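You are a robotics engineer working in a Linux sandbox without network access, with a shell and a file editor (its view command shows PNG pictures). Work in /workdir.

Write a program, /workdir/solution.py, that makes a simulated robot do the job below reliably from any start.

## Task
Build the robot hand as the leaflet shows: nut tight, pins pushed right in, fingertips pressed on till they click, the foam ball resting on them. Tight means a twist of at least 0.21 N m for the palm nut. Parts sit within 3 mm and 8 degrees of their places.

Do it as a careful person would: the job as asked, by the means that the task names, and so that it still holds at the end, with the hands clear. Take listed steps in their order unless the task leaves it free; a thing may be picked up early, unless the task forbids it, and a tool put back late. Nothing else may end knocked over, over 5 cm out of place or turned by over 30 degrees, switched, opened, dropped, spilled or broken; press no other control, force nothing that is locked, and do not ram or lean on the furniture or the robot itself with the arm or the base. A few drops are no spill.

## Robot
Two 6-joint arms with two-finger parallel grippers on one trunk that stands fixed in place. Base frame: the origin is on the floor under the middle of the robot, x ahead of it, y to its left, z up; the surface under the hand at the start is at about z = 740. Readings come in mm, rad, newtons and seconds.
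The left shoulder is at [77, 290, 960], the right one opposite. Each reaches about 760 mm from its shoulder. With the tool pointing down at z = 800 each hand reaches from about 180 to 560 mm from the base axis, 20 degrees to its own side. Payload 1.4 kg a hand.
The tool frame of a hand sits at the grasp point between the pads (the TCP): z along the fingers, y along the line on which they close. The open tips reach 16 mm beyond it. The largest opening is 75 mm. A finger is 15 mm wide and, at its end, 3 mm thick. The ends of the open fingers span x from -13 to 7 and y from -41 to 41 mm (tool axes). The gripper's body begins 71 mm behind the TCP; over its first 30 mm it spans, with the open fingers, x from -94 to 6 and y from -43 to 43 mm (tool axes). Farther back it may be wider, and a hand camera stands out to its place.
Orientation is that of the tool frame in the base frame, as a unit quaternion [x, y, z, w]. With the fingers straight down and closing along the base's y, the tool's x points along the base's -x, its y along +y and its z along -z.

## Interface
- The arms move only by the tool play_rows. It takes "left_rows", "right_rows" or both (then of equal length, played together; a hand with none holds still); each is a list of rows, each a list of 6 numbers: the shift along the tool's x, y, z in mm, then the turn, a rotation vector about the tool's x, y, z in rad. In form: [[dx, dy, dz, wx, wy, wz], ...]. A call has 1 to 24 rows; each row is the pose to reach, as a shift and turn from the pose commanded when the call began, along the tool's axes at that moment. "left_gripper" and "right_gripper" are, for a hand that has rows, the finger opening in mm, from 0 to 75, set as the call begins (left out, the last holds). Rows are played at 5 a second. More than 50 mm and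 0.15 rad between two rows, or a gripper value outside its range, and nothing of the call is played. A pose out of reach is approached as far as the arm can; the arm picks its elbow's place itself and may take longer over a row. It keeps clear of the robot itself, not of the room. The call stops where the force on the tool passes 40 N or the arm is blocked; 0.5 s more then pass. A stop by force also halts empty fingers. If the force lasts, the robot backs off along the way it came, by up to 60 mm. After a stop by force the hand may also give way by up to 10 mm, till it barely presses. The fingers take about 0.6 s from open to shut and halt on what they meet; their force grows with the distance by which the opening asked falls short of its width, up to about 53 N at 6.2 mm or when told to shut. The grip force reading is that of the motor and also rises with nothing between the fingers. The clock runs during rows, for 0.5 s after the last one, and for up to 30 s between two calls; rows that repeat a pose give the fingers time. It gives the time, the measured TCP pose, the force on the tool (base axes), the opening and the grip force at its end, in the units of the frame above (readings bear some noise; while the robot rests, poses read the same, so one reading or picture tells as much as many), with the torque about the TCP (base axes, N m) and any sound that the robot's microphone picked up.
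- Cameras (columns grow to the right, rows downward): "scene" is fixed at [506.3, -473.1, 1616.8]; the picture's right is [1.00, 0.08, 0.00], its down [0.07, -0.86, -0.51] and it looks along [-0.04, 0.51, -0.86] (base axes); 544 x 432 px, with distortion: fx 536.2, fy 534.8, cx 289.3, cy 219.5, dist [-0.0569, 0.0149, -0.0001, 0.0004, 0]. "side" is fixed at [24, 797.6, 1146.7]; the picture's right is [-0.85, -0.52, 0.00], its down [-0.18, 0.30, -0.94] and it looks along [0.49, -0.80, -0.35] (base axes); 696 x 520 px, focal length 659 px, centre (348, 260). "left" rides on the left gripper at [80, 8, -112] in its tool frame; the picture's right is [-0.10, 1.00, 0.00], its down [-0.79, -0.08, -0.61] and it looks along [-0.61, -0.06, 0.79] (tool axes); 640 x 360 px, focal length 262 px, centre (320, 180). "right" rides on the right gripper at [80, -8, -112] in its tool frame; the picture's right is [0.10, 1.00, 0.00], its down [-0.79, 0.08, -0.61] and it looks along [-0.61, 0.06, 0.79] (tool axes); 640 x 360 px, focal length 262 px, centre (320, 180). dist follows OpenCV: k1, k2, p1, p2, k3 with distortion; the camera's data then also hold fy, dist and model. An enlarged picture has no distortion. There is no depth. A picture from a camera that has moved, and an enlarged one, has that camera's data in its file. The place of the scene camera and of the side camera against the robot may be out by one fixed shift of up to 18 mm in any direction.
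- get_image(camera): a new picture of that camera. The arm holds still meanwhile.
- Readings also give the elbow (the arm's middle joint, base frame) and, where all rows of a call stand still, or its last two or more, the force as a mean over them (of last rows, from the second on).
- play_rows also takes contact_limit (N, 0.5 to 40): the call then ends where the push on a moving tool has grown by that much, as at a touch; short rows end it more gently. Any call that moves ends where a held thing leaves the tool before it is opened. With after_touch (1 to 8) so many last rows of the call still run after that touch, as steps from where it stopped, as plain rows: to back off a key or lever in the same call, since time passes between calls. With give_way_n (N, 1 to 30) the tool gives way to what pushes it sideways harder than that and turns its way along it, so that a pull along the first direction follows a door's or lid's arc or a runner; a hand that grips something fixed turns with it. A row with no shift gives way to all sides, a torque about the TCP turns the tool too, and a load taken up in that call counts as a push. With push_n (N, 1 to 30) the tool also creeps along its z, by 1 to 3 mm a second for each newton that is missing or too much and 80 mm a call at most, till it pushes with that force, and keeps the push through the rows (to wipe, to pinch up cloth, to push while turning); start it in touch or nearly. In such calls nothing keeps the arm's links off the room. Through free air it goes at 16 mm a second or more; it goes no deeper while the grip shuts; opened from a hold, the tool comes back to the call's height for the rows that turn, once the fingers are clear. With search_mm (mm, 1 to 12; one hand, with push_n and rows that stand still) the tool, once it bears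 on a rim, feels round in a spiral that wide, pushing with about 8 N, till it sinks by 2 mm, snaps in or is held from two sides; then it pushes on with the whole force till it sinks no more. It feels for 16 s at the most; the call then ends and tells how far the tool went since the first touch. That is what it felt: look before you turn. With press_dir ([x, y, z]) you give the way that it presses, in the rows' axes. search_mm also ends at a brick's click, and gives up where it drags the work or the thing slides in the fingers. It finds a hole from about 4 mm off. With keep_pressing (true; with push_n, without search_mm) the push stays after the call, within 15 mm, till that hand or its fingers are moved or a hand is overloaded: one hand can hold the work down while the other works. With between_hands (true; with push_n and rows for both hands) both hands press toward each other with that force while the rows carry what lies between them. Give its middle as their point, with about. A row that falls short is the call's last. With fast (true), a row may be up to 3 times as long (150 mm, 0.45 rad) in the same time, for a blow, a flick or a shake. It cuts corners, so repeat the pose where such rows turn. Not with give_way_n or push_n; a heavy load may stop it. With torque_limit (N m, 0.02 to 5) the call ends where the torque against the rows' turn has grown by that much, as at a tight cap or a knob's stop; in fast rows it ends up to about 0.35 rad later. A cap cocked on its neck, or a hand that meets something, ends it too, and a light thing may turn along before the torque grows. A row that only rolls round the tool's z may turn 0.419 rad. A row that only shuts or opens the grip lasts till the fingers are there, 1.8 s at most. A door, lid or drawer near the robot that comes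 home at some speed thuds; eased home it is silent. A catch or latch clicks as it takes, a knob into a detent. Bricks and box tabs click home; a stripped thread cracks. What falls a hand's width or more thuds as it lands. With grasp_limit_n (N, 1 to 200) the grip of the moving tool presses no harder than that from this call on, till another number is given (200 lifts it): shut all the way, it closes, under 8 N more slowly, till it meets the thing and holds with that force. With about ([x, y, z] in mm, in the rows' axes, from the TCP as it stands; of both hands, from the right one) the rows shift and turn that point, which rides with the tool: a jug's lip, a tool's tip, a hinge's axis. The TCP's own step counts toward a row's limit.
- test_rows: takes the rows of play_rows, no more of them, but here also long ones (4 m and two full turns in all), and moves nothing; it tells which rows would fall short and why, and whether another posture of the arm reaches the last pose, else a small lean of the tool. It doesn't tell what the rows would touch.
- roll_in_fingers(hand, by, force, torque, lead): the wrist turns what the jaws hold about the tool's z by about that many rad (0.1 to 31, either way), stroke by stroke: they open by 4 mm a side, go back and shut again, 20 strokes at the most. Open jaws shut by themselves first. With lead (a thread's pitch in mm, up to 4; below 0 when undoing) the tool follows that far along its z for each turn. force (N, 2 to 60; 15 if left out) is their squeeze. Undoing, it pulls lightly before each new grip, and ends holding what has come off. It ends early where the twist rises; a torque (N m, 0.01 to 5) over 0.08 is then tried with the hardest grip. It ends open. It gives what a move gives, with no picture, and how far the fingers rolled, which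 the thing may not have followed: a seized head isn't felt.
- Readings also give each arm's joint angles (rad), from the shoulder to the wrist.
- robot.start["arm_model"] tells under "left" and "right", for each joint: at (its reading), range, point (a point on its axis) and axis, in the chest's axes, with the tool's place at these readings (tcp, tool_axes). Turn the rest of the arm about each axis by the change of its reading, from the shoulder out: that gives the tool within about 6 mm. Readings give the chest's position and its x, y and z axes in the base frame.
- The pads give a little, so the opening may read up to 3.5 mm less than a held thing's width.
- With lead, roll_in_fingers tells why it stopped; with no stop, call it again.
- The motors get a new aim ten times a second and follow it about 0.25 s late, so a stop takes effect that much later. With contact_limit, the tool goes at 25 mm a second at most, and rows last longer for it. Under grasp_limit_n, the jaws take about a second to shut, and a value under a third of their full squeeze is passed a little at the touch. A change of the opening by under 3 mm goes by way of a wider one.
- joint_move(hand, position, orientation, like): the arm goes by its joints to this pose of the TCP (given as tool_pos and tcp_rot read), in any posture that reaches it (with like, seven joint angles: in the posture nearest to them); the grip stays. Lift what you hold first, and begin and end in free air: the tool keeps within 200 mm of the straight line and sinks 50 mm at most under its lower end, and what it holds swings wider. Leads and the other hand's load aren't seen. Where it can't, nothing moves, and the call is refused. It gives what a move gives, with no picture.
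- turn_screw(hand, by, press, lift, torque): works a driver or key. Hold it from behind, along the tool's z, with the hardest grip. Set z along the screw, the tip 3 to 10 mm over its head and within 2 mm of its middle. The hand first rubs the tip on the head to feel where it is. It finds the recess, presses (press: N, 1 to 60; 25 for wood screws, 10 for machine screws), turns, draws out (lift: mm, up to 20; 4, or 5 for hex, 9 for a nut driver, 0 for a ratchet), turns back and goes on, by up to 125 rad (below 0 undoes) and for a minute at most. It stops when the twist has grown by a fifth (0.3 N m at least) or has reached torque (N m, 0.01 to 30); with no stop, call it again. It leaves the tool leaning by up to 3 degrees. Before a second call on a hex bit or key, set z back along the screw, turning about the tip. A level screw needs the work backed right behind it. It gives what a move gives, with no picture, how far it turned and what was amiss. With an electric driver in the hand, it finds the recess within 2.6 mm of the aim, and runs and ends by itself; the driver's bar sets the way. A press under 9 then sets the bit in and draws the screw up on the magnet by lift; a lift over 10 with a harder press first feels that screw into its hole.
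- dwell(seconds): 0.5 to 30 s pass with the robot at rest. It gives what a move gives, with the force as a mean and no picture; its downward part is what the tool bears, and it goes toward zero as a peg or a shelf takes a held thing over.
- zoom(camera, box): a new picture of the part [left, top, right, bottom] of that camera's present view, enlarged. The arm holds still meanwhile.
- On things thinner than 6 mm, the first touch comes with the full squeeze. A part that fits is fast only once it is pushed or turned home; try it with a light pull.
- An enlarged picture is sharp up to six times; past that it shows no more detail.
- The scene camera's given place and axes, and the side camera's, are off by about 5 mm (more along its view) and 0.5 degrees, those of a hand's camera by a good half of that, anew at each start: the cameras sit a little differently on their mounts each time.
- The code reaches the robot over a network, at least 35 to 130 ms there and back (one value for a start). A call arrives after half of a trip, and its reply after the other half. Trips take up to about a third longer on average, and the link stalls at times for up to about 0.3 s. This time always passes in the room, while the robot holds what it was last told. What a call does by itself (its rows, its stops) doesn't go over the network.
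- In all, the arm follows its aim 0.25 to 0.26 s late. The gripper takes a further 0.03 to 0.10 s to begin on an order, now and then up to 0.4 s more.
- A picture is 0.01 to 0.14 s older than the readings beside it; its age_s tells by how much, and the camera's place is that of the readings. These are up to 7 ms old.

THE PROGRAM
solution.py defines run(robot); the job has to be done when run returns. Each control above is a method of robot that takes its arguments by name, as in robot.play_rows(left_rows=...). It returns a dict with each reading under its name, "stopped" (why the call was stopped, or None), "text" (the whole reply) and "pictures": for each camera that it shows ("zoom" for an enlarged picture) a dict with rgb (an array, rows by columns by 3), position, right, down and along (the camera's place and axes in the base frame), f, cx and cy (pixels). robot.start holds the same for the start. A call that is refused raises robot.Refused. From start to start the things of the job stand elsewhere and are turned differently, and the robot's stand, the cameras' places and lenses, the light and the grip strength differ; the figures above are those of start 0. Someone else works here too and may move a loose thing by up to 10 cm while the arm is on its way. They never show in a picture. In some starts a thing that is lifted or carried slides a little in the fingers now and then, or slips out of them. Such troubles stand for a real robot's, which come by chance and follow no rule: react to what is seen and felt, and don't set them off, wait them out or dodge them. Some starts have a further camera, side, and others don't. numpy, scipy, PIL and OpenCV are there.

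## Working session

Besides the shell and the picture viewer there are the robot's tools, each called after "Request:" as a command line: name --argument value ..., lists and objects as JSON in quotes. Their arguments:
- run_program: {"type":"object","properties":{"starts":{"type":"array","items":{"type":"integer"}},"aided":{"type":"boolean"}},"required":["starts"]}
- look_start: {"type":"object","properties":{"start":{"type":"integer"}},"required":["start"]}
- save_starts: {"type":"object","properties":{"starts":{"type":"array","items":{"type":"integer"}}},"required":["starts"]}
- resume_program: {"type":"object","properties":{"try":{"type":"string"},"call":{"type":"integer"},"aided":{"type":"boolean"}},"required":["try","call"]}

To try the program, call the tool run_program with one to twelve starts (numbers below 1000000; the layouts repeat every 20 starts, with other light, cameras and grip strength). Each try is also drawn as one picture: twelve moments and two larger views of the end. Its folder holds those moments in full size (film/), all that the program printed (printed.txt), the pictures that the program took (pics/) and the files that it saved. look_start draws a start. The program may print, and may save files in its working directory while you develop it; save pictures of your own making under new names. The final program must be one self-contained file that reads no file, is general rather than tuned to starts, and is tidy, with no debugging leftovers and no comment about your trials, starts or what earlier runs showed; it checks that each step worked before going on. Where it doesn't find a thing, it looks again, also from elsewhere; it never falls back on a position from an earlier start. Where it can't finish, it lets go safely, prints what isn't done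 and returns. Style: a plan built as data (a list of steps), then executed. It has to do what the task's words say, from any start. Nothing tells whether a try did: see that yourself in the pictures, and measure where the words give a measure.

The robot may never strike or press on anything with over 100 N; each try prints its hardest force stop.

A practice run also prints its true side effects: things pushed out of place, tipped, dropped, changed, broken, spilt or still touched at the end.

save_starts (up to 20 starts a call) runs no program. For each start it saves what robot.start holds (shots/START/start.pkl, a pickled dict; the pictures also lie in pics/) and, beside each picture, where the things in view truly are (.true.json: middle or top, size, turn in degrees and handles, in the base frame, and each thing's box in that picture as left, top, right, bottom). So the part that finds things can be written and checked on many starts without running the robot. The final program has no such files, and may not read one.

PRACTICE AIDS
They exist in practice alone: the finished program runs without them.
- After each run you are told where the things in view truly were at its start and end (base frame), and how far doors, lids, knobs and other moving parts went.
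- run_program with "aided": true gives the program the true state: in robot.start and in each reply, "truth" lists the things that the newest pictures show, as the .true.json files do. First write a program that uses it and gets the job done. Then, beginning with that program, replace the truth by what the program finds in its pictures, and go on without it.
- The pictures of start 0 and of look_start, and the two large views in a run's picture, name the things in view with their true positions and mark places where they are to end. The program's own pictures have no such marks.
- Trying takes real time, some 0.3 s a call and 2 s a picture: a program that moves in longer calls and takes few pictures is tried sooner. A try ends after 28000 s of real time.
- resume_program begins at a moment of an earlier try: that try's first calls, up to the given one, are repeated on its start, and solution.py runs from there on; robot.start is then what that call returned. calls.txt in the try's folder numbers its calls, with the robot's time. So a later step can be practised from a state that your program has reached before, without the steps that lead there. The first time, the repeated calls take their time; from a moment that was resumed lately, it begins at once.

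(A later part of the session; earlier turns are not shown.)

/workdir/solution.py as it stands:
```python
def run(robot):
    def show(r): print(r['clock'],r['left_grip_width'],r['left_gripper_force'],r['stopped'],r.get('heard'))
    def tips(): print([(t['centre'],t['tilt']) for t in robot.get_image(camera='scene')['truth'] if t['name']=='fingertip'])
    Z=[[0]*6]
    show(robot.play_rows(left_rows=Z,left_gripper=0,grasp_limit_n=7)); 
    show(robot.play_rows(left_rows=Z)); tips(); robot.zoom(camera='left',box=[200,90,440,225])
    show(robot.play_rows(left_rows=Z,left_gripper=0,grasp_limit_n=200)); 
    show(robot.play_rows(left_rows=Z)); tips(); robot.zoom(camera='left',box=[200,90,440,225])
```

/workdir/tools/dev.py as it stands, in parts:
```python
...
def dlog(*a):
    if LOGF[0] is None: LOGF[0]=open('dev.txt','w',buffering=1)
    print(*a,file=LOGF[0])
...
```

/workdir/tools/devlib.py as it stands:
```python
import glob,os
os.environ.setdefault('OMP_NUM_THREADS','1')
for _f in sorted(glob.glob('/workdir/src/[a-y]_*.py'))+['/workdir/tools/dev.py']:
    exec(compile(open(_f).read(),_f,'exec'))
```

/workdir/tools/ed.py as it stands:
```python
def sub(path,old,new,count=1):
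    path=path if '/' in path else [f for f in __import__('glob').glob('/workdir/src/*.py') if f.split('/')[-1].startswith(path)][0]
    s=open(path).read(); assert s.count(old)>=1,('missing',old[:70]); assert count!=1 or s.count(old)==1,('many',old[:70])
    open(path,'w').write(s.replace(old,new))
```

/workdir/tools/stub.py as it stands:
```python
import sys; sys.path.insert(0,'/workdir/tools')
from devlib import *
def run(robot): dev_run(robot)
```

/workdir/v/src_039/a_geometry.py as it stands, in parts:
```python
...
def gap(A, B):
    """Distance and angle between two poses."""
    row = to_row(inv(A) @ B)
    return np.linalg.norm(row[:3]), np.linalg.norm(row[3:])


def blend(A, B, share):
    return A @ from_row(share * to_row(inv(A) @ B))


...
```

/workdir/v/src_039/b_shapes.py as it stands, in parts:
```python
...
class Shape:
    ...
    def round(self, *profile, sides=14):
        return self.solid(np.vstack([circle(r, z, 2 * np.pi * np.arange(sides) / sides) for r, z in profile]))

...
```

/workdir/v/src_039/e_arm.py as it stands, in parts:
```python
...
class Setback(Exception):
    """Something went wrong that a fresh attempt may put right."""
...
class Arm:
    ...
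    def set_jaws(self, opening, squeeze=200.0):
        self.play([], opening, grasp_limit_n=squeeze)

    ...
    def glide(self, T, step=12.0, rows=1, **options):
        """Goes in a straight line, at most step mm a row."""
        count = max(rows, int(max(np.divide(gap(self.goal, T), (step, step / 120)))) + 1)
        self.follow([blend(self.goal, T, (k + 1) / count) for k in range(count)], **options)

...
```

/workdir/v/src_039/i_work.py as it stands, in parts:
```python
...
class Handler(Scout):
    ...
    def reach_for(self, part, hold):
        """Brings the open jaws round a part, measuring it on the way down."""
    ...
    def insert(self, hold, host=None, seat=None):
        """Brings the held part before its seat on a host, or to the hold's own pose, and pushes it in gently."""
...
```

```bash
cd /workdir && cat > /tmp/e.py <<'E'
import sys; sys.path.insert(0,'tools')
from ed import sub
sub('e_','''        """Goes to T and leads the joints against their friction till the readings agree."""
        if T is not self.goal:
            self.glide(T, step)
        for _ in range(3):
            if gap(self.T, T)[0] < within:
''','''        """Goes to T and leads the joints against their friction till the readings agree, or at least nearly."""
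        if T is not self.goal:
            self.glide(T, step)
        for leeway in (1, 1, 1, 2.5, 2.5, 2.5):
            if gap(self.T, T)[0] < leeway * within:
''')
sub('e_','''        """Stands still till the soft arm has stopped swaying."""
''','''        """Stands still till the soft arm has stopped swaying. Where an empty hand rests hints at what was sent."""
''')
sub('e_','''            if gap(before, self.read)[0] < 2:
                break
''','''            if gap(before, self.read)[0] < 2:
                self.sent = blend(self.sent, self.read, 0 if self.held else 0.25)
                break
''')
sub('i_','''        """Shuts the jaws on a part; gives the tool's pose in the part's frame."""
        part.T = hold.T
        tool = self.reach_for(part, hold)
        hold.arm.set_jaws(0, part.kind.squeeze)
        if abs(hold.arm.width + 1 - hold.grasp.width) > 3.5:
''','''        """Shuts the jaws on a part, at first gently lest it shoot away; gives the tool's pose in the part's frame."""
        arm, part.T = hold.arm, hold.T
        tool = self.reach_for(part, hold)
        if gap(arm.T, arm.goal)[0] > 6:
            raise Setback(f"the jaws do not get round the {part.kind.name}")
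        for squeeze in (GENTLE, part.kind.squeeze):
            arm.set_jaws(0, squeeze)
        if abs(arm.width + 1 - hold.grasp.width) > 3.5:
''')
sub('i_','DETOUR = 0.8\n','DETOUR = 0.8\nGENTLE = 7.0\n')
E
python3 /tmp/e.py; grep -n "def blend" -A5 src/a_geometry.py; cat src/j_plan.py
cat >> tools/dev.py <<'E'
_settle=Arm.settle
def settle(self,T,within=1.0,*a):
    n=self.robot.n; _settle(self,T,within,*a); dlog(f'    settle {self.side[0]} within {within} calls {self.robot.n-n} gap {gap(self.T,T)[0]:.1f} lead {np.round(self.lead*1000).astype(int)}')
Arm.settle=settle
E
```

```text
69:def blend(A, B, share):
70-    return A @ from_row(share * to_row(inv(A) @ B))
71-
72-
73-def heading(v):
74-    return np.arctan2(v[1], v[0])


# ---------------------------------------------------------------- where to build

ROUND = [turn(EZ * k * THIRD) for k in range(3)]
CUP, DECK, PALM, CRADLE = shift(23, 0, 30), shift(z=72), shift(z=8), shift(z=106.5)
SOCKET, EYELET = shift(53, 0, 7.2), shift(53, -15.4, 21) @ QUARTER @ FLAT


def site_costs(handler, places, yaws):
    """How awkward the job is with the wrist base at each place and yaw, and which parts are in the way there."""
    bench, arms = handler.bench, handler.arms
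    decks = np.array([standing(*place, yaw) @ DECK for place in places for yaw in yaws])
    hand = np.vstack([PLATE.skin, *(carry(third @ SOCKET, FINGER.skin) for third in ROUND)])
    hull, near = gripper(40).skin(16), shift(280, 0, TABLE + 95) @ DOWN

    def seating(options, seat, out):
        homes, ways, cramped = np.array([decks @ third @ seat for third in ROUND]), list(product(arms, options)), []
        read = {arm: arm.chain.forward(arm.rough_joints(near)) @ inv(near) @ homes for arm in arms}
        for arm, grasp in ways:
            shape, tools = gripper(grasp.width + 9), (grasp.tool, shift(*out) @ grasp.tool)
            points = np.vstack([carry(T, hull) for T in tools])
            points = points[carry(homes[0, 0], points)[:, 2] < bench.board[2] + 15]
            rear = (read[arm][:, :len(yaws), 0, :3] @ points.T).min(2, initial=0)
            clear = read[arm][..., 0, 3] + np.tile(rear, len(places)) - bench.board[0]
            fits = all(shape.distance(carry(inv(seat @ T), hand)).min() > 2 for T in tools)
            cramped.append(np.where(fits & (clear > 29), np.maximum(55 - clear, 0) ** 2 / 500, np.inf))
        return efforts(ways, homes, homes[..., :3, :3] @ out) + cramped

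    def picking(part):
        radius, height = (72, 115) if part.kind in (MOTOR, PLATE, NUT) else (84, 200)
        source = handler.source(part)
        table = np.full((len(source.ways), len(places)), np.inf)
        for way, k in np.argwhere(source.efforts < 1):
            if k % 3 == 0 or part.kind.fold < 24:
                points = carry(source.poses[k] @ source.ways[way][1].tool, hull)
                clear = cdist(places, points[points[:, 2] < TABLE + height, :2]).min(1) > radius
                table[way, clear] = np.minimum(table[way, clear], max(source.efforts[way, k], source.cost(way)))
        table[:, cdist(places, carry(part.T, part.kind.skin)[:, :2]).min(1) < 76] = np.inf
        return table

    sockets = seating(FINGER.grasps, SOCKET, 54 * EZ)
    fingers = np.array([(np.repeat(picking(f), len(yaws), 1)[:, None] + sockets).min(0) for f in bench.sort(FINGER)])
    hops = (sockets[:, :, None] + sockets[:, None]).min(0)
    fingers = np.minimum(fingers, (fingers[:, :, None] + hops).min(1) + DETOUR)
    costs = np.min([fingers[order, range(3)].sum(0) for order in permutations(range(3))], axis=0)
    costs += seating(PIN.grasps, EYELET, 58 * EZ).min(0).sum(0)
    costs += np.minimum(seating(CLAMPS, EYELET, FINGER.hover * EX).min(0), 3).sum(0) / 2
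    nuts = decks[::len(yaws), None] @ PALM @ NUT.turns
    strokes = efforts([(arm, NUT.grasps[0]) for arm in arms], nuts, (NUT.hover + 20) * EZ)
    sweep = np.isfinite(strokes).sum(2).max(0)
    blocked = {p: np.isinf(picking(p).min(0)) for p in bench.parts if p.kind not in (BASE, FINGER)}
    extra = np.where(sweep > 8, 0.15 * np.maximum(15 - sweep, 0), np.inf) + 0.2 * sum(blocked.values())
    costs = costs.reshape(len(places), -1)
    nudged = np.minimum(np.maximum(np.roll(costs, 1, 1), np.roll(costs, -1, 1)), costs + 8)
    return 0.6 * costs + 0.4 * nudged + extra[:, None], blocked


# ---------------------------------------------------------------- the job

@dataclass(eq=False)
class Step:
    """An action of the Builder. Most concern a named part of a kind, which has its seat on a named host."""
    text: str
    action: callable
    name: str = None
    kind: Kind = None
    host: str = None
    seat: np.ndarray = None


class Builder(Handler):
    ATTEMPTS = 7

    def __init__(self, robot, plan):
        super().__init__(robot)
        self.plan, self.todo, self.named = plan, list(plan), {}

    def home(self, step):
        return self.named[step.host].T @ step.seat

    def wake(self, step):
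        for arm in self.arms:
            arm.find_camera()
        view = self.overview()
        fit = find(view, BASE, BASE.rests, self.bench.area, height=12)
        if fit.score > FOUND:
            self.scene = view.T = shift(z=TABLE - fit.T[2, 3]) @ view.T
        self.bench.discover(view, KINDS)
        self.bench.chart(view)

    def take_bearings(self, step):
        self.muster([BASE])
        base = self.named[BASE.name] = self.bench.base
        base.T = standing(*base.centre[:2], heading(base.T[:3, 0]))
        for arm in sorted(self.arms, key=lambda a: a not in self.out):
            self.calibrate(arm)

    def count_parts(self, step):
        self.muster(KINDS)

    def bring_in(self, base):
        """Slides the wrist base nearer if it stands where it is too heavy for an arm to lift."""
        if np.linalg.norm(self.nearest_foot(base) - base.centre[:2]) > LIFTING_REACH:
            lane = min(self.lanes(base), key=lambda option: option[0], default=None)
            if lane:
                self.tow(base, *lane[1:])

    def set_base(self, step):
        """Stands the wrist base where both arms can work all round it, and clears that place first."""
        self.muster(KINDS)
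        bench, base = self.bench, self.bench.base
        self.bring_in(base)
        places = GRID[::7, ::7][bench.margin[::7, ::7] > 78]
        reach = np.linalg.norm(places - self.nearest_foot(base), axis=1)
        places = np.vstack([base.T[:2, 3], places[(places[:, 0] > 300) & (reach < 500)]])
        yaws = heading(base.T[:3, 0]) + np.arange(0, THIRD, 10 * DEG)
        costs, blocked = site_costs(self, places, yaws)
        middle = np.mean([part.centre[:2] for part in bench.parts], axis=0)
        costs += 0.001 * cdist(places, places[:1]) + (cdist(places, [middle]) / 500) ** 2
        costs[0, 0] -= 0.4
        place, yaw = np.unravel_index(costs.argmin(), costs.shape)
        site = standing(*places[place], yaws[yaw])
        for part in (p for p in blocked if blocked[p][place]):
            self.put_aside(part, reserved=[balls(carry(site, Shape().round((82, 0), (82, 190)).skin(12)), 2)])
        if place or yaw:
            target = partial(Site, self.ways(BASE.grasps), site @ BASE.turns, EZ * BASE.hover)
            self.put_down(self.fetch(base, lambda part: target(bench.cloud(part))))

    def target(self, step, part, rest=None):
        """The holds on a part in its seat. A pin may go in turned any way, but rather with a flat on top."""
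        home, kind, ways = self.home(step), step.kind, self.ways((rest or part.rest).grasps)
        turns = NUT.turns if kind is PIN else kind.turns
        site = Site(ways, home @ turns, home[:3, 2] * (kind.depth + 30), self.bench.cloud(part))
        site.efforts += 0.7 * (np.arange(len(turns)) * kind.fold % len(turns) > 0)
        return site

    def cost(self, step, part):
        return transfer(self.source(part), self.target(step, part))[0]

    def detour(self, step, part, stop):
        """The cost if a finger is first stood in the socket of a later step and gripped anew there."""
        if step.kind is not FINGER or stop is step:
            return np.inf
        return self.cost(stop, part) + transfer(*(self.target(s, part, UPRIGHT) for s in (stop, step)))[0] + DETOUR

    def alike(self, step):
        return [s for s in self.todo if s.kind is step.kind and s.action is step.action]

    def allot(self, steps):
        """The least cost of doing like steps with the loose parts, and the part for the first of them."""
        self.muster([steps[0].kind])
        parts = self.bench.sort(steps[0].kind)
        costs = np.array([[min(self.cost(s, p), self.detour(s, p, steps[-1]), 9) for s in steps] for p in parts])
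        seated = [gap(p.T, self.home(steps[0]))[0] < 20 for p in parts]
        costs[:, 0] = np.where(seated, -99, 1.01 * costs[:, 0])
        total, order = min((costs[order, range(len(steps))].sum(), order) for order in permutations(range(len(parts))))
        return total, parts[order[0]]

    def number_sockets(self, step):
        """Lets that socket come last which serves best as a stop for the other fingers."""
        steps, plate = [s for s in self.todo if s.kind is FINGER], self.named[PLATE.name]
        plate.T = plate.T @ ROUND[np.argmin([self.allot(steps[k:] + steps[:k])[0] for k in range(3)])]

    def mount_finger(self, step):
        """Mounts a finger, by way of a free socket if it has fallen or if no one grasp serves."""
        if step.name in self.named:
            return self.mount(step)
        self.muster([FINGER])
        free = [s for s in self.alike(step) if all(gap(p.T, self.home(s))[0] > 20 for p in self.bench.sort(FINGER))]
        for part in (p for p in self.bench.sort(FINGER) if p.rest is not UPRIGHT):
            self.lodge(min(free, key=lambda s: (self.cost(s, part), self.target(s, part).choice() is None)), part)
            return self.mount_finger(step)
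        part = self.allot(self.alike(step))[1]
        stop = min(free, key=partial(self.detour, step, part), default=step)
        if self.detour(step, part, stop) < self.cost(step, part):
            self.lodge(stop, part)
        self.mount(step, part)

    def lodge(self, step, part):
        """Stands a finger in the socket of a step for the time being."""
        try:
            self.mount(step, part)
        finally:
            self.named.pop(step.name, part).built = False

    def mount(self, step, part=None):
        """Puts a part in its seat, and looks whether it is there."""
        if step.name not in self.named:
            part = part or self.allot(self.alike(step))[1]
            self.stand_up(part)
            hold = self.fetch(part, partial(self.target, step))
            self.insert(hold, self.named[step.host], step.seat)
            arm = hold.arm
            part.T, part.built, arm.held, self.named[step.name] = arm.T @ arm.grip.T, True, None, part
            arm.back_off()
        if step.kind is not TIP and self.offset(step) > step.kind.stages[-1][1] + 1:
            self.named.pop(step.name).built = False
            raise Setback(f"the {step.name} is not in its seat")

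    def offset(self, step):
        part = self.named[step.name]
        return self.inspect((self.out or self.arms)[0], part, nearest_like(part.kind, self.home(step), part.T))

    def tighten(self, step):
        nut = self.named[step.name]
        source = self.source(nut, NUT.grasps[:1])
        ways = [way for way in range(len(source.ways)) if source.best(way)]
        if not ways:
            raise Setback("no hand gets at the nut")
        hold = source.best(max(ways, key=lambda way: np.isfinite(source.efforts[way]).sum()))
        self.reach_for(nut, replace(hold, opening=36))
        self.screw(hold.arm, nut, max((inv(self.home(step)) @ nut.T)[2, 3], 0))
        hold.arm.retreat = shift(z=hold.hover) @ hold.arm.T
        hold.arm.back_off()
        if self.offset(step) > 1.5:
            raise Setback("the nut is not down on the plate")

    def clamp(self, step):
        """Squeezes a pin right in, with one jaw on its head and one behind its socket."""
        pin = self.named[step.name]
        hold = Site(self.ways(CLAMPS), self.home(step)[None], EZ * FINGER.hover, self.bench.cloud(pin)).choice()
        if hold:
            self.reach_for(pin, replace(hold, opening=75))
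            hold.arm.set_jaws(0)
            beyond, hold.arm.clear = hold.arm.width - CLAMPED, hold.opening
            hold.arm.back_off()
            if abs(beyond) < 0.7:
                pin.T = nearest_like(PIN, self.home(step), pin.T)
                return
        if self.offset(step) > (0.5 if hold else 1.5):
            raise Setback(f"the {step.name} is not right in")

    def withdraw(self, step):
        for arm in self.arms:
            self.park(arm)

    def recover(self, setback):
        """Gets the hands clear and empty, and looks for what has gone astray."""
        for arm in self.arms:
            if arm.held and arm.width < 4:
                setback, arm.held = Astray("dropped", arm.held), None
                setback.part.T = arm.T
            arm.back_off()
        if isinstance(setback, Astray) and setback.part.built:
            if len(self.bench.built) == 1:
                self.todo[:] = [s for s in self.plan if s in self.todo or s.kind is BASE]
            self.search(self.bench.rediscover, setback.part.centre if all(a.sightings for a in self.arms) else None)
        if isinstance(setback, Astray) and not setback.part.built:
            self.bench.parts = [p for p in self.bench.parts if p is not setback.part]
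            self.muster([setback.part.kind], setback.part.centre)
        elif self.way:
            self.shunned.append(self.way)
        for arm in self.arms:
            if arm.held:
                self.put_back(arm)

    def work(self):
        """Does the steps in turn, each again after a setback; gives the last setback if one cannot be done."""
        setback, failed = None, []
        while self.todo and failed.count(self.todo[0]) < self.ATTEMPTS:
            try:
                if setback:
                    self.recover(setback)
                self.todo[0].action(self, self.todo[0])
                self.todo, self.shunned, setback = self.todo[1:], [], None
            except Exception as error:
                print(f"{self.todo[0].text}: {error}")
                setback, failed = error, [*failed, self.todo[0]]
        return setback


def make_plan():
    def mounting(name, kind, host, seat, action=Builder.mount):
        return Step(f"put the {name} on the {host}", action, name, kind, host, seat)

    thirds = list(zip(("first", "second", "third"), ROUND))
    nut = mounting(NUT.name, NUT, PLATE.name, PALM)
    pins = [mounting(f"{nth} pin", PIN, PLATE.name, third @ EYELET) for nth, third in thirds]
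    return [
        Step("look over the table", Builder.wake),
        Step("take the arms' bearings", Builder.take_bearings),
        Step("count the parts", Builder.count_parts),
        Step("stand the wrist base within reach", Builder.set_base, kind=BASE),
        Step("take the arms' bearings there", Builder.take_bearings, kind=BASE),
        *(mounting(f"{nth} motor", MOTOR, BASE.name, third @ CUP) for nth, third in thirds),
        mounting(PLATE.name, PLATE, BASE.name, DECK),
        nut,
        replace(nut, text="tighten the palm nut", action=Builder.tighten),
        Step("number the sockets", Builder.number_sockets),
        *(mounting(f"{nth} finger", FINGER, PLATE.name, third @ SOCKET, Builder.mount_finger) for nth, third in thirds),
        *(s for pin in pins for s in (pin, replace(pin, text=f"push the {pin.name} right in", action=Builder.clamp))),
        *(mounting(f"{nth} fingertip", TIP, f"{nth} finger", PEG) for nth, _ in thirds),
        mounting(BALL.name, BALL, PLATE.name, CRADLE),
        Step("take the hands away", Builder.withdraw),
    ]


def run(robot):
    builder = Builder(robot, make_plan())
    setback = builder.work()
    if builder.todo:
        for action in (builder.recover, builder.withdraw):
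            with suppress(Exception):
                action(setback)
        print("Not done: " + "; ".join(step.text for step in builder.todo))
    else:
        print("The hand is built.")
```

```bash
cd /workdir && cp tools/stub.py solution.py && python3 -c "import solution" && df -h /workdir | tail -1
```

```text
/dev/vda        252G   21G   61G  26% /
```

Request:
run_program --starts '[210,140,141,142,143,144,145,146,147,148]'

```text
start 210: the program ran to its end; ended at 1614 s after 1045 calls; force stops 0; side effects: none; picture: runs/043_start210/film.png
truly, at the start (base frame, mm): wrist base middle [517.0, 78.0, 787.0], turned 175.0 degrees; palm plate middle [416.0, 318.0, 755.0], turned 11.0 degrees; finger motor middle [302.0, 289.0, 764.0], turned 168.0 degrees; robot finger middle [572.0, -101.0, 795.0], turned -4.0 degrees; knuckle pin middle [330.0, -26.0, 748.0], turned -79.0 degrees; finger motor middle [386.0, 107.0, 764.0], turned 83.0 degrees; robot finger middle [567.0, -161.0, 795.0], turned -4.0 degrees; knuckle pin middle [263.0, 0.0, 748.0], turned -125.0 degrees; finger motor middle [446.0, 213.0, 764.0], turned -8.0 degrees; robot finger middle [562.0, -220.0, 795.0], turned -4.0 degrees; knuckle pin middle [328.0, -109.0, 748.0], turned -66.0 degrees; small foam ball middle [521.0, -309.0, 766.0], turned -105.0 degrees; fingertip middle [455.0, -42.0, 750.0], turned 34.0 degrees; fingertip middle [380.0, -41.0, 750.0], turned -91.0 degrees; fingertip middle [338.0, -184.0, 750.0], turned -160.0 degrees; palm nut middle [322.0, 445.0, 747.0], turned -28.0 degrees
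truly, at the end (base frame, mm): wrist base middle [369.0, 55.0, 787.0], turned 124.0 degrees; palm plate middle [368.0, 65.0, 827.0], turned 4.0 degrees; finger motor middle [350.0, 43.0, 794.0], turned -150.0 degrees; robot finger middle [406.0, 36.0, 867.0], turned -26.0 degrees; knuckle pin middle [375.0, 108.0, 832.0], turned 98.0 degrees; finger motor middle [367.0, 79.0, 794.0], turned -137.0 degrees; robot finger middle [366.0, 97.0, 867.0], turned 94.0 degrees; knuckle pin middle [320.0, 34.0, 832.0], turned -148.0 degrees; finger motor middle [390.0, 45.0, 794.0], turned -35.0 degrees; robot finger middle [333.0, 31.0, 867.0], turned -146.0 degrees; knuckle pin middle [412.0, 23.0, 833.0], turned -28.0 degrees; small foam ball middle [368.0, 55.0, 946.0], turned -53.0 degrees; fingertip middle [354.0, 45.0, 915.0], turned 91.0 degrees; fingertip middle [367.0, 73.0, 915.0], turned 150.0 degrees; fingertip middle [384.0, 48.0, 915.0], turned -124.0 degrees; palm nut middle [369.0, 55.0, 827.0], turned -128.0 degrees
built

start 140: the program ran to its end; ended at 1665 s after 1064 calls; force stops 0; side effects: none; picture: runs/043_start140/film.png
truly, at the start (base frame, mm): wrist base middle [560.0, 70.0, 787.0], turned -113.0 degrees; palm plate middle [326.0, 248.0, 755.0], turned 83.0 degrees; finger motor middle [504.0, 244.0, 764.0], turned 129.0 degrees; robot finger middle [526.0, -141.0, 795.0], turned 10.0 degrees; knuckle pin middle [338.0, 3.0, 748.0], turned -55.0 degrees; finger motor middle [309.0, 103.0, 764.0], turned -2.0 degrees; robot finger middle [536.0, -200.0, 795.0], turned 10.0 degrees; knuckle pin middle [290.0, -61.0, 748.0], turned -111.0 degrees; finger motor middle [538.0, 376.0, 764.0], turned -88.0 degrees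; robot finger middle [546.0, -259.0, 795.0], turned 10.0 degrees; knuckle pin middle [314.0, -139.0, 748.0], turned -114.0 degrees; small foam ball middle [291.0, -276.0, 765.0], turned -91.0 degrees; fingertip middle [536.0, -41.0, 750.0], turned 130.0 degrees; fingertip middle [442.0, -119.0, 750.0], turned 89.0 degrees; fingertip middle [328.0, -187.0, 750.0], turned -76.0 degrees; palm nut middle [418.0, 434.0, 747.0], turned 75.0 degrees
truly, at the end (base frame, mm): wrist base middle [338.0, -4.0, 787.0], turned -136.0 degrees; palm plate middle [327.0, -7.0, 827.0], turned 104.0 degrees; finger motor middle [353.0, -21.0, 794.0], turned 87.0 degrees; robot finger middle [349.0, 36.0, 867.0], turned 74.0 degrees; knuckle pin middle [362.0, 44.0, 833.0], turned 75.0 degrees; finger motor middle [344.0, 18.0, 794.0], turned -51.0 degrees; robot finger middle [367.0, -35.0, 867.0], turned -46.0 degrees; knuckle pin middle [284.0, -8.0, 832.0], turned -165.0 degrees; finger motor middle [315.0, -10.0, 794.0], turned 84.0 degrees; robot finger middle [296.0, -15.0, 867.0], turned -166.0 degrees; knuckle pin middle [368.0, -50.0, 832.0], turned -44.0 degrees; small foam ball middle [337.0, -5.0, 946.0], turned 59.0 degrees; fingertip middle [342.0, 12.0, 915.0], turned 171.0 degrees; fingertip middle [350.0, -18.0, 916.0], turned 69.0 degrees; fingertip middle [320.0, -9.0, 915.0], turned -44.0 degrees; palm nut middle [338.0, -4.0, 827.0], turned -138.0 degrees
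put the palm nut on the palm plate: the left arm stopped in row 10 (left hand): the held thing left the tool; the commanded pose is now the measured one
built

start 141: the program ran to its end; ended at 1221 s after 801 calls; force stops 0; side effects: none; picture: runs/043_start141/film.png
truly, at the start (base frame, mm): wrist base middle [464.0, 92.0, 787.0], turned 76.0 degrees; palm plate middle [667.0, 316.0, 755.0], turned 132.0 degrees; finger motor middle [597.0, -92.0, 764.0], turned -58.0 degrees; robot finger middle [521.0, -202.0, 795.0], turned -32.0 degrees; knuckle pin middle [395.0, -14.0, 748.0], turned -158.0 degrees; finger motor middle [585.0, -6.0, 764.0], turned 117.0 degrees; robot finger middle [489.0, -253.0, 795.0], turned -32.0 degrees; knuckle pin middle [346.0, -34.0, 748.0], turned -135.0 degrees; finger motor middle [797.0, 188.0, 764.0], turned -94.0 degrees; robot finger middle [457.0, -304.0, 795.0], turned -32.0 degrees; knuckle pin middle [359.0, -106.0, 748.0], turned -120.0 degrees; small foam ball middle [370.0, -342.0, 765.0], turned -50.0 degrees; fingertip middle [661.0, -91.0, 750.0], turned 11.0 degrees; fingertip middle [534.0, -58.0, 750.0], turned -104.0 degrees; fingertip middle [422.0, -183.0, 750.0], turned -85.0 degrees; palm nut middle [597.0, 188.0, 747.0], turned 158.0 degrees
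truly, at the end (base frame, mm): wrist base middle [360.0, -5.0, 787.0], turned 76.0 degrees; palm plate middle [362.0, -15.0, 827.0], turned -165.0 degrees; finger motor middle [337.0, 0.0, 794.0], turned -30.0 degrees; robot finger middle [391.0, 26.0, 867.0], turned 45.0 degrees; knuckle pin middle [464.0, -113.0, 748.0], turned 120.0 degrees; finger motor middle [366.0, -27.0, 794.0], turned -176.0 degrees; robot finger middle [319.0, 6.0, 867.0], turned 165.0 degrees; knuckle pin middle [256.0, -110.0, 748.0], turned -150.0 degrees; finger motor middle [376.0, 11.0, 794.0], turned 132.0 degrees; robot finger middle [371.0, -47.0, 867.0], turned -75.0 degrees; knuckle pin middle [381.0, -242.0, 748.0], turned -30.0 degrees; small foam ball middle [370.0, -342.0, 765.0], turned -50.0 degrees; fingertip middle [661.0, -91.0, 750.0], turned 11.0 degrees; fingertip middle [534.0, -58.0, 750.0], turned -104.0 degrees; fingertip middle [422.0, -183.0, 750.0], turned -85.0 degrees; palm nut middle [360.0, -5.0, 827.0], turned 74.0 degrees
stand the wrist base within reach: the motor had to be dragged within reach
stand the wrist base within reach: the motor had to be dragged within reach
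stand the wrist base within reach: the palm plate had to be dragged within reach
stand the wrist base within reach: the palm plate had to be dragged within reach
stand the wrist base within reach: the palm plate had to be dragged within reach
stand the wrist base within reach: the palm plate had to be dragged within reach
put the first pin on the palm plate: no grasp takes the pin to its place
put the first pin on the palm plate: no grasp takes the pin to its place
put the first pin on the palm plate: no grasp takes the pin to its place
put the first pin on the palm plate: no grasp takes the pin to its place
put the first pin on the palm plate: no grasp takes the pin to its place
put the first pin on the palm plate: no grasp takes the pin to its place
put the first pin on the palm plate: no grasp takes the pin to its place
FAILED at put the first pin on the palm plate

start 142: the program ran to its end; ended at 1231 s after 836 calls; force stops 6, the hardest at 52 N; side effects: bh pin on the floor; bh palm is still touched; bh finger is still touched; bh pin is still touched; picture: runs/043_start142/film.png
truly, at the start (base frame, mm): wrist base middle [423.0, 139.0, 787.0], turned -9.0 degrees; palm plate middle [344.0, 365.0, 755.0], turned 69.0 degrees; finger motor middle [512.0, -29.0, 764.0], turned -57.0 degrees; robot finger middle [589.0, -156.0, 795.0], turned -5.0 degrees; knuckle pin middle [389.0, -74.0, 748.0], turned -91.0 degrees; finger motor middle [637.0, 0.0, 764.0], turned -120.0 degrees; robot finger middle [584.0, -216.0, 795.0], turned -5.0 degrees; knuckle pin middle [401.0, -125.0, 748.0], turned -80.0 degrees; finger motor middle [564.0, 465.0, 764.0], turned 179.0 degrees; robot finger middle [579.0, -276.0, 795.0], turned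 -5.0 degrees; knuckle pin middle [323.0, -137.0, 748.0], turned -90.0 degrees; small foam ball middle [476.0, -296.0, 766.0], turned -99.0 degrees; fingertip middle [526.0, 88.0, 750.0], turned 65.0 degrees; fingertip middle [361.0, -4.0, 750.0], turned -97.0 degrees; fingertip middle [522.0, -179.0, 750.0], turned -120.0 degrees; palm nut middle [548.0, 335.0, 747.0], turned -57.0 degrees
truly, at the end (base frame, mm): wrist base middle [230.0, -23.0, 784.0], turned -126.0 degrees; palm plate middle [236.0, -30.0, 826.0], turned -127.0 degrees; finger motor middle [248.0, -37.0, 793.0], turned 161.0 degrees; robot finger middle [259.0, -49.0, 867.0], turned -37.0 degrees; knuckle pin middle [-251.0, -742.0, 24.0], turned -63.0 degrees; finger motor middle [208.0, -33.0, 791.0], turned 91.0 degrees; robot finger middle [185.0, -41.0, 862.0], turned -158.0 degrees; knuckle pin middle [174.0, -33.0, 827.0], turned -159.0 degrees; finger motor middle [232.0, -1.0, 792.0], turned 61.0 degrees; robot finger middle [230.0, 18.0, 865.0], turned 83.0 degrees; knuckle pin middle [301.0, 58.0, 748.0], turned -92.0 degrees; small foam ball middle [476.0, -296.0, 766.0], turned -99.0 degrees; fingertip middle [526.0, 88.0, 750.0], turned 65.0 degrees; fingertip middle [451.0, -74.0, 750.0], turned -106.0 degrees; fingertip middle [522.0, -179.0, 750.0], turned -120.0 degrees; palm nut middle [227.0, -23.0, 825.0], turned 52.0 degrees
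put the second pin on the palm plate: the pin is not where it was
put the third pin on the palm plate: the pin is not where it was
put the third pin on the palm plate: the left arm stopped in row 8 (left hand): the force on the tool passed its limit at 41 N (the readings are from after the stop); the commanded pose is now the measured one
put the third pin on the palm plate: the left arm stopped in row 2 (left hand): the force on the tool passed its limit at 50 N (the readings are from after the stop); the commanded pose is now the measured one
put the third pin on the palm plate: the left arm stopped in row 2 (left hand): the force on the tool passed its limit at 52 N (the readings are from after the stop); the commanded pose is now the measured one
put the third pin on the palm plate: the left arm stopped in row 2 (left hand): the force on the tool passed its limit at 48 N (the readings are from after the stop); the commanded pose is now the measured one
put the third pin on the palm plate: the left arm stopped in row 2 (left hand): the force on the tool passed its limit at 49 N (the readings are from after the stop); the commanded pose is now the measured one
put the third pin on the palm plate: the left arm stopped in row 2 (left hand): the force on the tool passed its limit at 52 N (the readings are from after the stop); the commanded pose is now the measured one
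FAILED at put the third pin on the palm plate

start 143: the program ran to its end; ended at 1644 s after 1085 calls; force stops 0; side effects: none; picture: runs/043_start143/film.png
truly, at the start (base frame, mm): wrist base middle [521.0, 89.0, 787.0], turned -135.0 degrees; palm plate middle [330.0, 108.0, 755.0], turned -100.0 degrees; finger motor middle [466.0, -68.0, 764.0], turned -5.0 degrees; robot finger middle [606.0, -104.0, 795.0], turned -14.0 degrees; knuckle pin middle [362.0, -85.0, 748.0], turned -93.0 degrees; finger motor middle [576.0, 218.0, 764.0], turned 110.0 degrees; robot finger middle [592.0, -163.0, 795.0], turned -14.0 degrees; knuckle pin middle [285.0, -134.0, 748.0], turned -107.0 degrees; finger motor middle [573.0, 313.0, 764.0], turned -135.0 degrees; robot finger middle [578.0, -221.0, 795.0], turned -14.0 degrees; knuckle pin middle [314.0, -214.0, 748.0], turned -92.0 degrees; small foam ball middle [476.0, -273.0, 765.0], turned -4.0 degrees; fingertip middle [421.0, -68.0, 750.0], turned -68.0 degrees; fingertip middle [407.0, 5.0, 750.0], turned -103.0 degrees; fingertip middle [513.0, -93.0, 750.0], turned -78.0 degrees; palm nut middle [471.0, 352.0, 747.0], turned 123.0 degrees
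truly, at the end (base frame, mm): wrist base middle [355.0, 64.0, 787.0], turned -126.0 degrees; palm plate middle [363.0, 58.0, 827.0], turned -127.0 degrees; finger motor middle [357.0, 87.0, 794.0], turned 47.0 degrees; robot finger middle [388.0, 39.0, 867.0], turned -37.0 degrees; knuckle pin middle [302.0, 52.0, 833.0], turned -162.0 degrees; finger motor middle [373.0, 50.0, 794.0], turned 86.0 degrees; robot finger middle [359.0, 106.0, 867.0], turned 83.0 degrees; knuckle pin middle [370.0, 116.0, 832.0], turned 84.0 degrees; finger motor middle [334.0, 55.0, 794.0], turned -110.0 degrees; robot finger middle [315.0, 47.0, 867.0], turned -157.0 degrees; knuckle pin middle [392.0, 24.0, 832.0], turned -35.0 degrees; small foam ball middle [354.0, 64.0, 946.0], turned 52.0 degrees; fingertip middle [339.0, 57.0, 915.0], turned -35.0 degrees; fingertip middle [368.0, 54.0, 915.0], turned -104.0 degrees; fingertip middle [357.0, 82.0, 916.0], turned -16.0 degrees; palm nut middle [355.0, 64.0, 827.0], turned 40.0 degrees
put the first pin on the palm plate: the pin is not where it was
put the first pin on the palm plate: the right arm stopped in row 17 (right hand): the held thing left the tool; the commanded pose is now the measured one
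built

start 144: the program ran to its end; ended at 1477 s after 984 calls; force stops 0; side effects: none; picture: runs/043_start144/film.png
truly, at the start (base frame, mm): wrist base middle [353.0, 124.0, 787.0], turned 102.0 degrees; palm plate middle [491.0, 371.0, 755.0], turned 117.0 degrees; finger motor middle [416.0, 241.0, 764.0], turned 164.0 degrees; robot finger middle [562.0, -21.0, 795.0], turned 11.0 degrees; knuckle pin middle [320.0, 9.0, 748.0], turned -76.0 degrees; finger motor middle [296.0, 371.0, 764.0], turned -61.0 degrees; robot finger middle [573.0, -80.0, 795.0], turned 11.0 degrees; knuckle pin middle [379.0, -36.0, 748.0], turned -89.0 degrees; finger motor middle [612.0, 396.0, 764.0], turned -89.0 degrees; robot finger middle [584.0, -139.0, 795.0], turned 11.0 degrees; knuckle pin middle [345.0, -98.0, 748.0], turned -94.0 degrees; small foam ball middle [479.0, -163.0, 765.0], turned 101.0 degrees; fingertip middle [475.0, 87.0, 750.0], turned 110.0 degrees; fingertip middle [456.0, -17.0, 750.0], turned -66.0 degrees; fingertip middle [492.0, -77.0, 750.0], turned 79.0 degrees; palm nut middle [507.0, 184.0, 747.0], turned 173.0 degrees
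truly, at the end (base frame, mm): wrist base middle [356.0, 53.0, 787.0], turned 112.0 degrees; palm plate middle [346.0, 49.0, 827.0], turned 112.0 degrees; finger motor middle [359.0, 75.0, 794.0], turned -119.0 degrees; robot finger middle [362.0, 94.0, 867.0], turned 82.0 degrees; knuckle pin middle [303.0, 42.0, 832.0], turned -160.0 degrees; finger motor middle [374.0, 38.0, 794.0], turned -124.0 degrees; robot finger middle [389.0, 26.0, 867.0], turned -38.0 degrees; knuckle pin middle [373.0, 104.0, 833.0], turned 83.0 degrees; finger motor middle [335.0, 44.0, 794.0], turned 179.0 degrees; robot finger middle [316.0, 36.0, 867.0], turned -158.0 degrees; knuckle pin middle [392.0, 12.0, 832.0], turned -37.0 degrees; small foam ball middle [356.0, 52.0, 945.0], turned 130.0 degrees; fingertip middle [358.0, 69.0, 915.0], turned -141.0 degrees; fingertip middle [369.0, 42.0, 915.0], turned 81.0 degrees; fingertip middle [340.0, 46.0, 915.0], turned 122.0 degrees; palm nut middle [356.0, 53.0, 827.0], turned 124.0 degrees
put the second motor on the wrist base: the left arm stopped in row 11 (left hand): the held thing left the tool; the commanded pose is now the measured one
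built

start 145: the program ran to its end; ended at 1592 s after 1053 calls; force stops 0; side effects: none; picture: runs/043_start145/film.png
truly, at the start (base frame, mm): wrist base middle [571.0, -15.0, 787.0], turned -55.0 degrees; palm plate middle [376.0, 198.0, 755.0], turned 140.0 degrees; finger motor middle [648.0, 182.0, 764.0], turned 172.0 degrees; robot finger middle [544.0, -192.0, 795.0], turned 9.0 degrees; knuckle pin middle [368.0, 2.0, 748.0], turned -89.0 degrees; finger motor middle [594.0, 189.0, 764.0], turned -28.0 degrees; robot finger middle [553.0, -252.0, 795.0], turned 9.0 degrees; knuckle pin middle [350.0, -141.0, 748.0], turned -69.0 degrees; finger motor middle [668.0, 287.0, 764.0], turned -87.0 degrees; robot finger middle [562.0, -311.0, 795.0], turned 9.0 degrees; knuckle pin middle [436.0, -241.0, 748.0], turned -115.0 degrees; small foam ball middle [343.0, -316.0, 766.0], turned -123.0 degrees; fingertip middle [449.0, -54.0, 750.0], turned -179.0 degrees; fingertip middle [444.0, -108.0, 750.0], turned -64.0 degrees; fingertip middle [384.0, -208.0, 750.0], turned -90.0 degrees; palm nut middle [453.0, 447.0, 747.0], turned -150.0 degrees
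truly, at the end (base frame, mm): wrist base middle [371.0, 32.0, 787.0], turned -120.0 degrees; palm plate middle [361.0, 26.0, 827.0], turned 120.0 degrees; finger motor middle [351.0, 20.0, 794.0], turned -172.0 degrees; robot finger middle [407.0, 10.0, 867.0], turned -30.0 degrees; knuckle pin middle [320.0, 14.0, 832.0], turned -151.0 degrees; finger motor middle [371.0, 55.0, 794.0], turned -107.0 degrees; robot finger middle [334.0, 10.0, 867.0], turned -150.0 degrees; knuckle pin middle [380.0, 85.0, 833.0], turned 91.0 degrees; finger motor middle [390.0, 20.0, 794.0], turned -115.0 degrees; robot finger middle [371.0, 74.0, 867.0], turned 90.0 degrees; knuckle pin middle [412.0, -4.0, 832.0], turned -28.0 degrees; small foam ball middle [370.0, 31.0, 945.0], turned -15.0 degrees; fingertip middle [371.0, 49.0, 916.0], turned 146.0 degrees; fingertip middle [386.0, 22.0, 915.0], turned -75.0 degrees; fingertip middle [356.0, 23.0, 915.0], turned -18.0 degrees; palm nut middle [371.0, 31.0, 827.0], turned 132.0 degrees
stand the wrist base within reach: the wrist base is not where it was
built

start 146: the program ran to its end; ended at 1413 s after 948 calls; force stops 0; side effects: none; picture: runs/043_start146/film.png
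truly, at the start (base frame, mm): wrist base middle [476.0, 118.0, 787.0], turned 94.0 degrees; palm plate middle [450.0, 338.0, 755.0], turned -15.0 degrees; finger motor middle [615.0, 153.0, 764.0], turned -59.0 degrees; robot finger middle [606.0, 11.0, 795.0], turned 3.0 degrees; knuckle pin middle [369.0, -5.0, 748.0], turned -111.0 degrees; finger motor middle [528.0, 516.0, 764.0], turned 57.0 degrees; robot finger middle [608.0, -49.0, 795.0], turned 3.0 degrees; knuckle pin middle [361.0, -72.0, 748.0], turned -93.0 degrees; finger motor middle [291.0, 191.0, 764.0], turned -85.0 degrees; robot finger middle [611.0, -109.0, 795.0], turned 3.0 degrees; knuckle pin middle [295.0, -68.0, 748.0], turned -86.0 degrees; small foam ball middle [554.0, -219.0, 765.0], turned 58.0 degrees; fingertip middle [570.0, 96.0, 750.0], turned -70.0 degrees; fingertip middle [315.0, 15.0, 750.0], turned -90.0 degrees; fingertip middle [434.0, -41.0, 750.0], turned 160.0 degrees; palm nut middle [328.0, 406.0, 747.0], turned -103.0 degrees
truly, at the end (base frame, mm): wrist base middle [392.0, 150.0, 787.0], turned 91.0 degrees; palm plate middle [396.0, 160.0, 827.0], turned -29.0 degrees; finger motor middle [403.0, 131.0, 794.0], turned -78.0 degrees; robot finger middle [413.0, 114.0, 867.0], turned -59.0 degrees; knuckle pin middle [338.0, 160.0, 832.0], turned -179.0 degrees; finger motor middle [368.0, 149.0, 794.0], turned 28.0 degrees; robot finger middle [412.0, 188.0, 867.0], turned 61.0 degrees; knuckle pin middle [410.0, 100.0, 833.0], turned -56.0 degrees; finger motor middle [402.0, 170.0, 794.0], turned -12.0 degrees; robot finger middle [349.0, 150.0, 867.0], turned -179.0 degrees; knuckle pin middle [426.0, 193.0, 832.0], turned 62.0 degrees; small foam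 ball middle [391.0, 151.0, 945.0], turned 108.0 degrees; fingertip middle [400.0, 136.0, 915.0], turned -64.0 degrees; fingertip middle [374.0, 151.0, 915.0], turned -88.0 degrees; fingertip middle [400.0, 166.0, 915.0], turned -130.0 degrees; palm nut middle [392.0, 150.0, 827.0], turned 147.0 degrees
put the second pin on the palm plate: the pin is not where it was
built

start 147: the program ran to its end; ended at 1535 s after 1026 calls; force stops 0; side effects: none; picture: runs/043_start147/film.png
truly, at the start (base frame, mm): wrist base middle [251.0, 153.0, 787.0], turned 84.0 degrees; palm plate middle [325.0, 383.0, 755.0], turned -143.0 degrees; finger motor middle [562.0, 311.0, 764.0], turned -113.0 degrees; robot finger middle [505.0, 103.0, 795.0], turned 1.0 degrees; knuckle pin middle [388.0, 126.0, 748.0], turned -94.0 degrees; finger motor middle [423.0, 243.0, 764.0], turned -172.0 degrees; robot finger middle [505.0, 43.0, 795.0], turned 1.0 degrees; knuckle pin middle [371.0, 28.0, 748.0], turned -66.0 degrees; finger motor middle [467.0, 369.0, 764.0], turned 19.0 degrees; robot finger middle [506.0, -17.0, 795.0], turned 1.0 degrees; knuckle pin middle [254.0, -80.0, 748.0], turned -112.0 degrees; small foam ball middle [440.0, -258.0, 765.0], turned 68.0 degrees; fingertip middle [282.0, 29.0, 750.0], turned -81.0 degrees; fingertip middle [426.0, 61.0, 750.0], turned -114.0 degrees; fingertip middle [461.0, -109.0, 750.0], turned -125.0 degrees; palm nut middle [307.0, 551.0, 747.0], turned -132.0 degrees
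truly, at the end (base frame, mm): wrist base middle [412.0, 243.0, 787.0], turned 103.0 degrees; palm plate middle [419.0, 235.0, 827.0], turned -137.0 degrees; finger motor middle [389.0, 237.0, 794.0], turned 60.0 degrees; robot finger middle [370.0, 232.0, 867.0], turned -167.0 degrees; knuckle pin middle [441.0, 197.0, 832.0], turned -46.0 degrees; finger motor middle [427.0, 226.0, 794.0], turned 167.0 degrees; robot finger middle [441.0, 211.0, 867.0], turned -47.0 degrees; knuckle pin middle [436.0, 291.0, 832.0], turned 75.0 degrees; finger motor middle [418.0, 265.0, 794.0], turned 75.0 degrees; robot finger middle [424.0, 283.0, 867.0], turned 73.0 degrees; knuckle pin middle [358.0, 239.0, 833.0], turned -169.0 degrees; small foam ball middle [412.0, 242.0, 946.0], turned 81.0 degrees; fingertip middle [417.0, 259.0, 915.0], turned 21.0 degrees; fingertip middle [395.0, 238.0, 915.0], turned -92.0 degrees; fingertip middle [424.0, 230.0, 915.0], turned -123.0 degrees; palm nut middle [412.0, 243.0, 827.0], turned 103.0 degrees
put the third motor on the wrist base: the left arm stopped in row 11 (left hand): the held thing left the tool; the commanded pose is now the measured one
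put the palm plate on the wrist base: the palm plate is not where it was
built

start 148: the program ran to its end; ended at 1604 s after 1040 calls; force stops 0; side effects: none; picture: runs/043_start148/film.png
truly, at the start (base frame, mm): wrist base middle [455.0, 145.0, 787.0], turned -134.0 degrees; palm plate middle [274.0, 253.0, 755.0], turned -12.0 degrees; finger motor middle [407.0, 305.0, 764.0], turned 66.0 degrees; robot finger middle [503.0, -11.0, 795.0], turned -8.0 degrees; knuckle pin middle [222.0, 106.0, 748.0], turned -121.0 degrees; finger motor middle [391.0, 439.0, 764.0], turned 56.0 degrees; robot finger middle [495.0, -70.0, 795.0], turned -8.0 degrees; knuckle pin middle [355.0, 15.0, 748.0], turned -94.0 degrees; finger motor middle [240.0, 414.0, 764.0], turned 46.0 degrees; robot finger middle [487.0, -130.0, 795.0], turned -8.0 degrees; knuckle pin middle [303.0, -107.0, 748.0], turned -66.0 degrees; small foam ball middle [341.0, -203.0, 766.0], turned -93.0 degrees; fingertip middle [308.0, 79.0, 750.0], turned -171.0 degrees; fingertip middle [301.0, 27.0, 750.0], turned -105.0 degrees; fingertip middle [404.0, -141.0, 750.0], turned 10.0 degrees; palm nut middle [300.0, 366.0, 747.0], turned 29.0 degrees
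truly, at the end (base frame, mm): wrist base middle [387.0, 116.0, 787.0], turned -96.0 degrees; palm plate middle [383.0, 125.0, 827.0], turned 24.0 degrees; finger motor middle [377.0, 137.0, 794.0], turned 10.0 degrees; robot finger middle [429.0, 111.0, 867.0], turned -6.0 degrees; knuckle pin middle [348.0, 78.0, 832.0], turned -126.0 degrees; finger motor middle [409.0, 113.0, 794.0], turned 13.0 degrees; robot finger middle [362.0, 81.0, 867.0], turned -126.0 degrees; knuckle pin middle [438.0, 100.0, 833.0], turned -8.0 degrees; finger motor middle [373.0, 97.0, 794.0], turned -113.0 degrees; robot finger middle [370.0, 155.0, 867.0], turned 114.0 degrees; knuckle pin middle [374.0, 168.0, 832.0], turned 116.0 degrees; small foam ball middle [387.0, 116.0, 946.0], turned -52.0 degrees; fingertip middle [380.0, 132.0, 915.0], turned -132.0 degrees; fingertip middle [404.0, 114.0, 915.0], turned -140.0 degrees; fingertip middle [377.0, 102.0, 915.0], turned 11.0 degrees; palm nut middle [386.0, 116.0, 827.0], turned -38.0 degrees
put the third pin on the palm plate: the pin is not where it was
built
```

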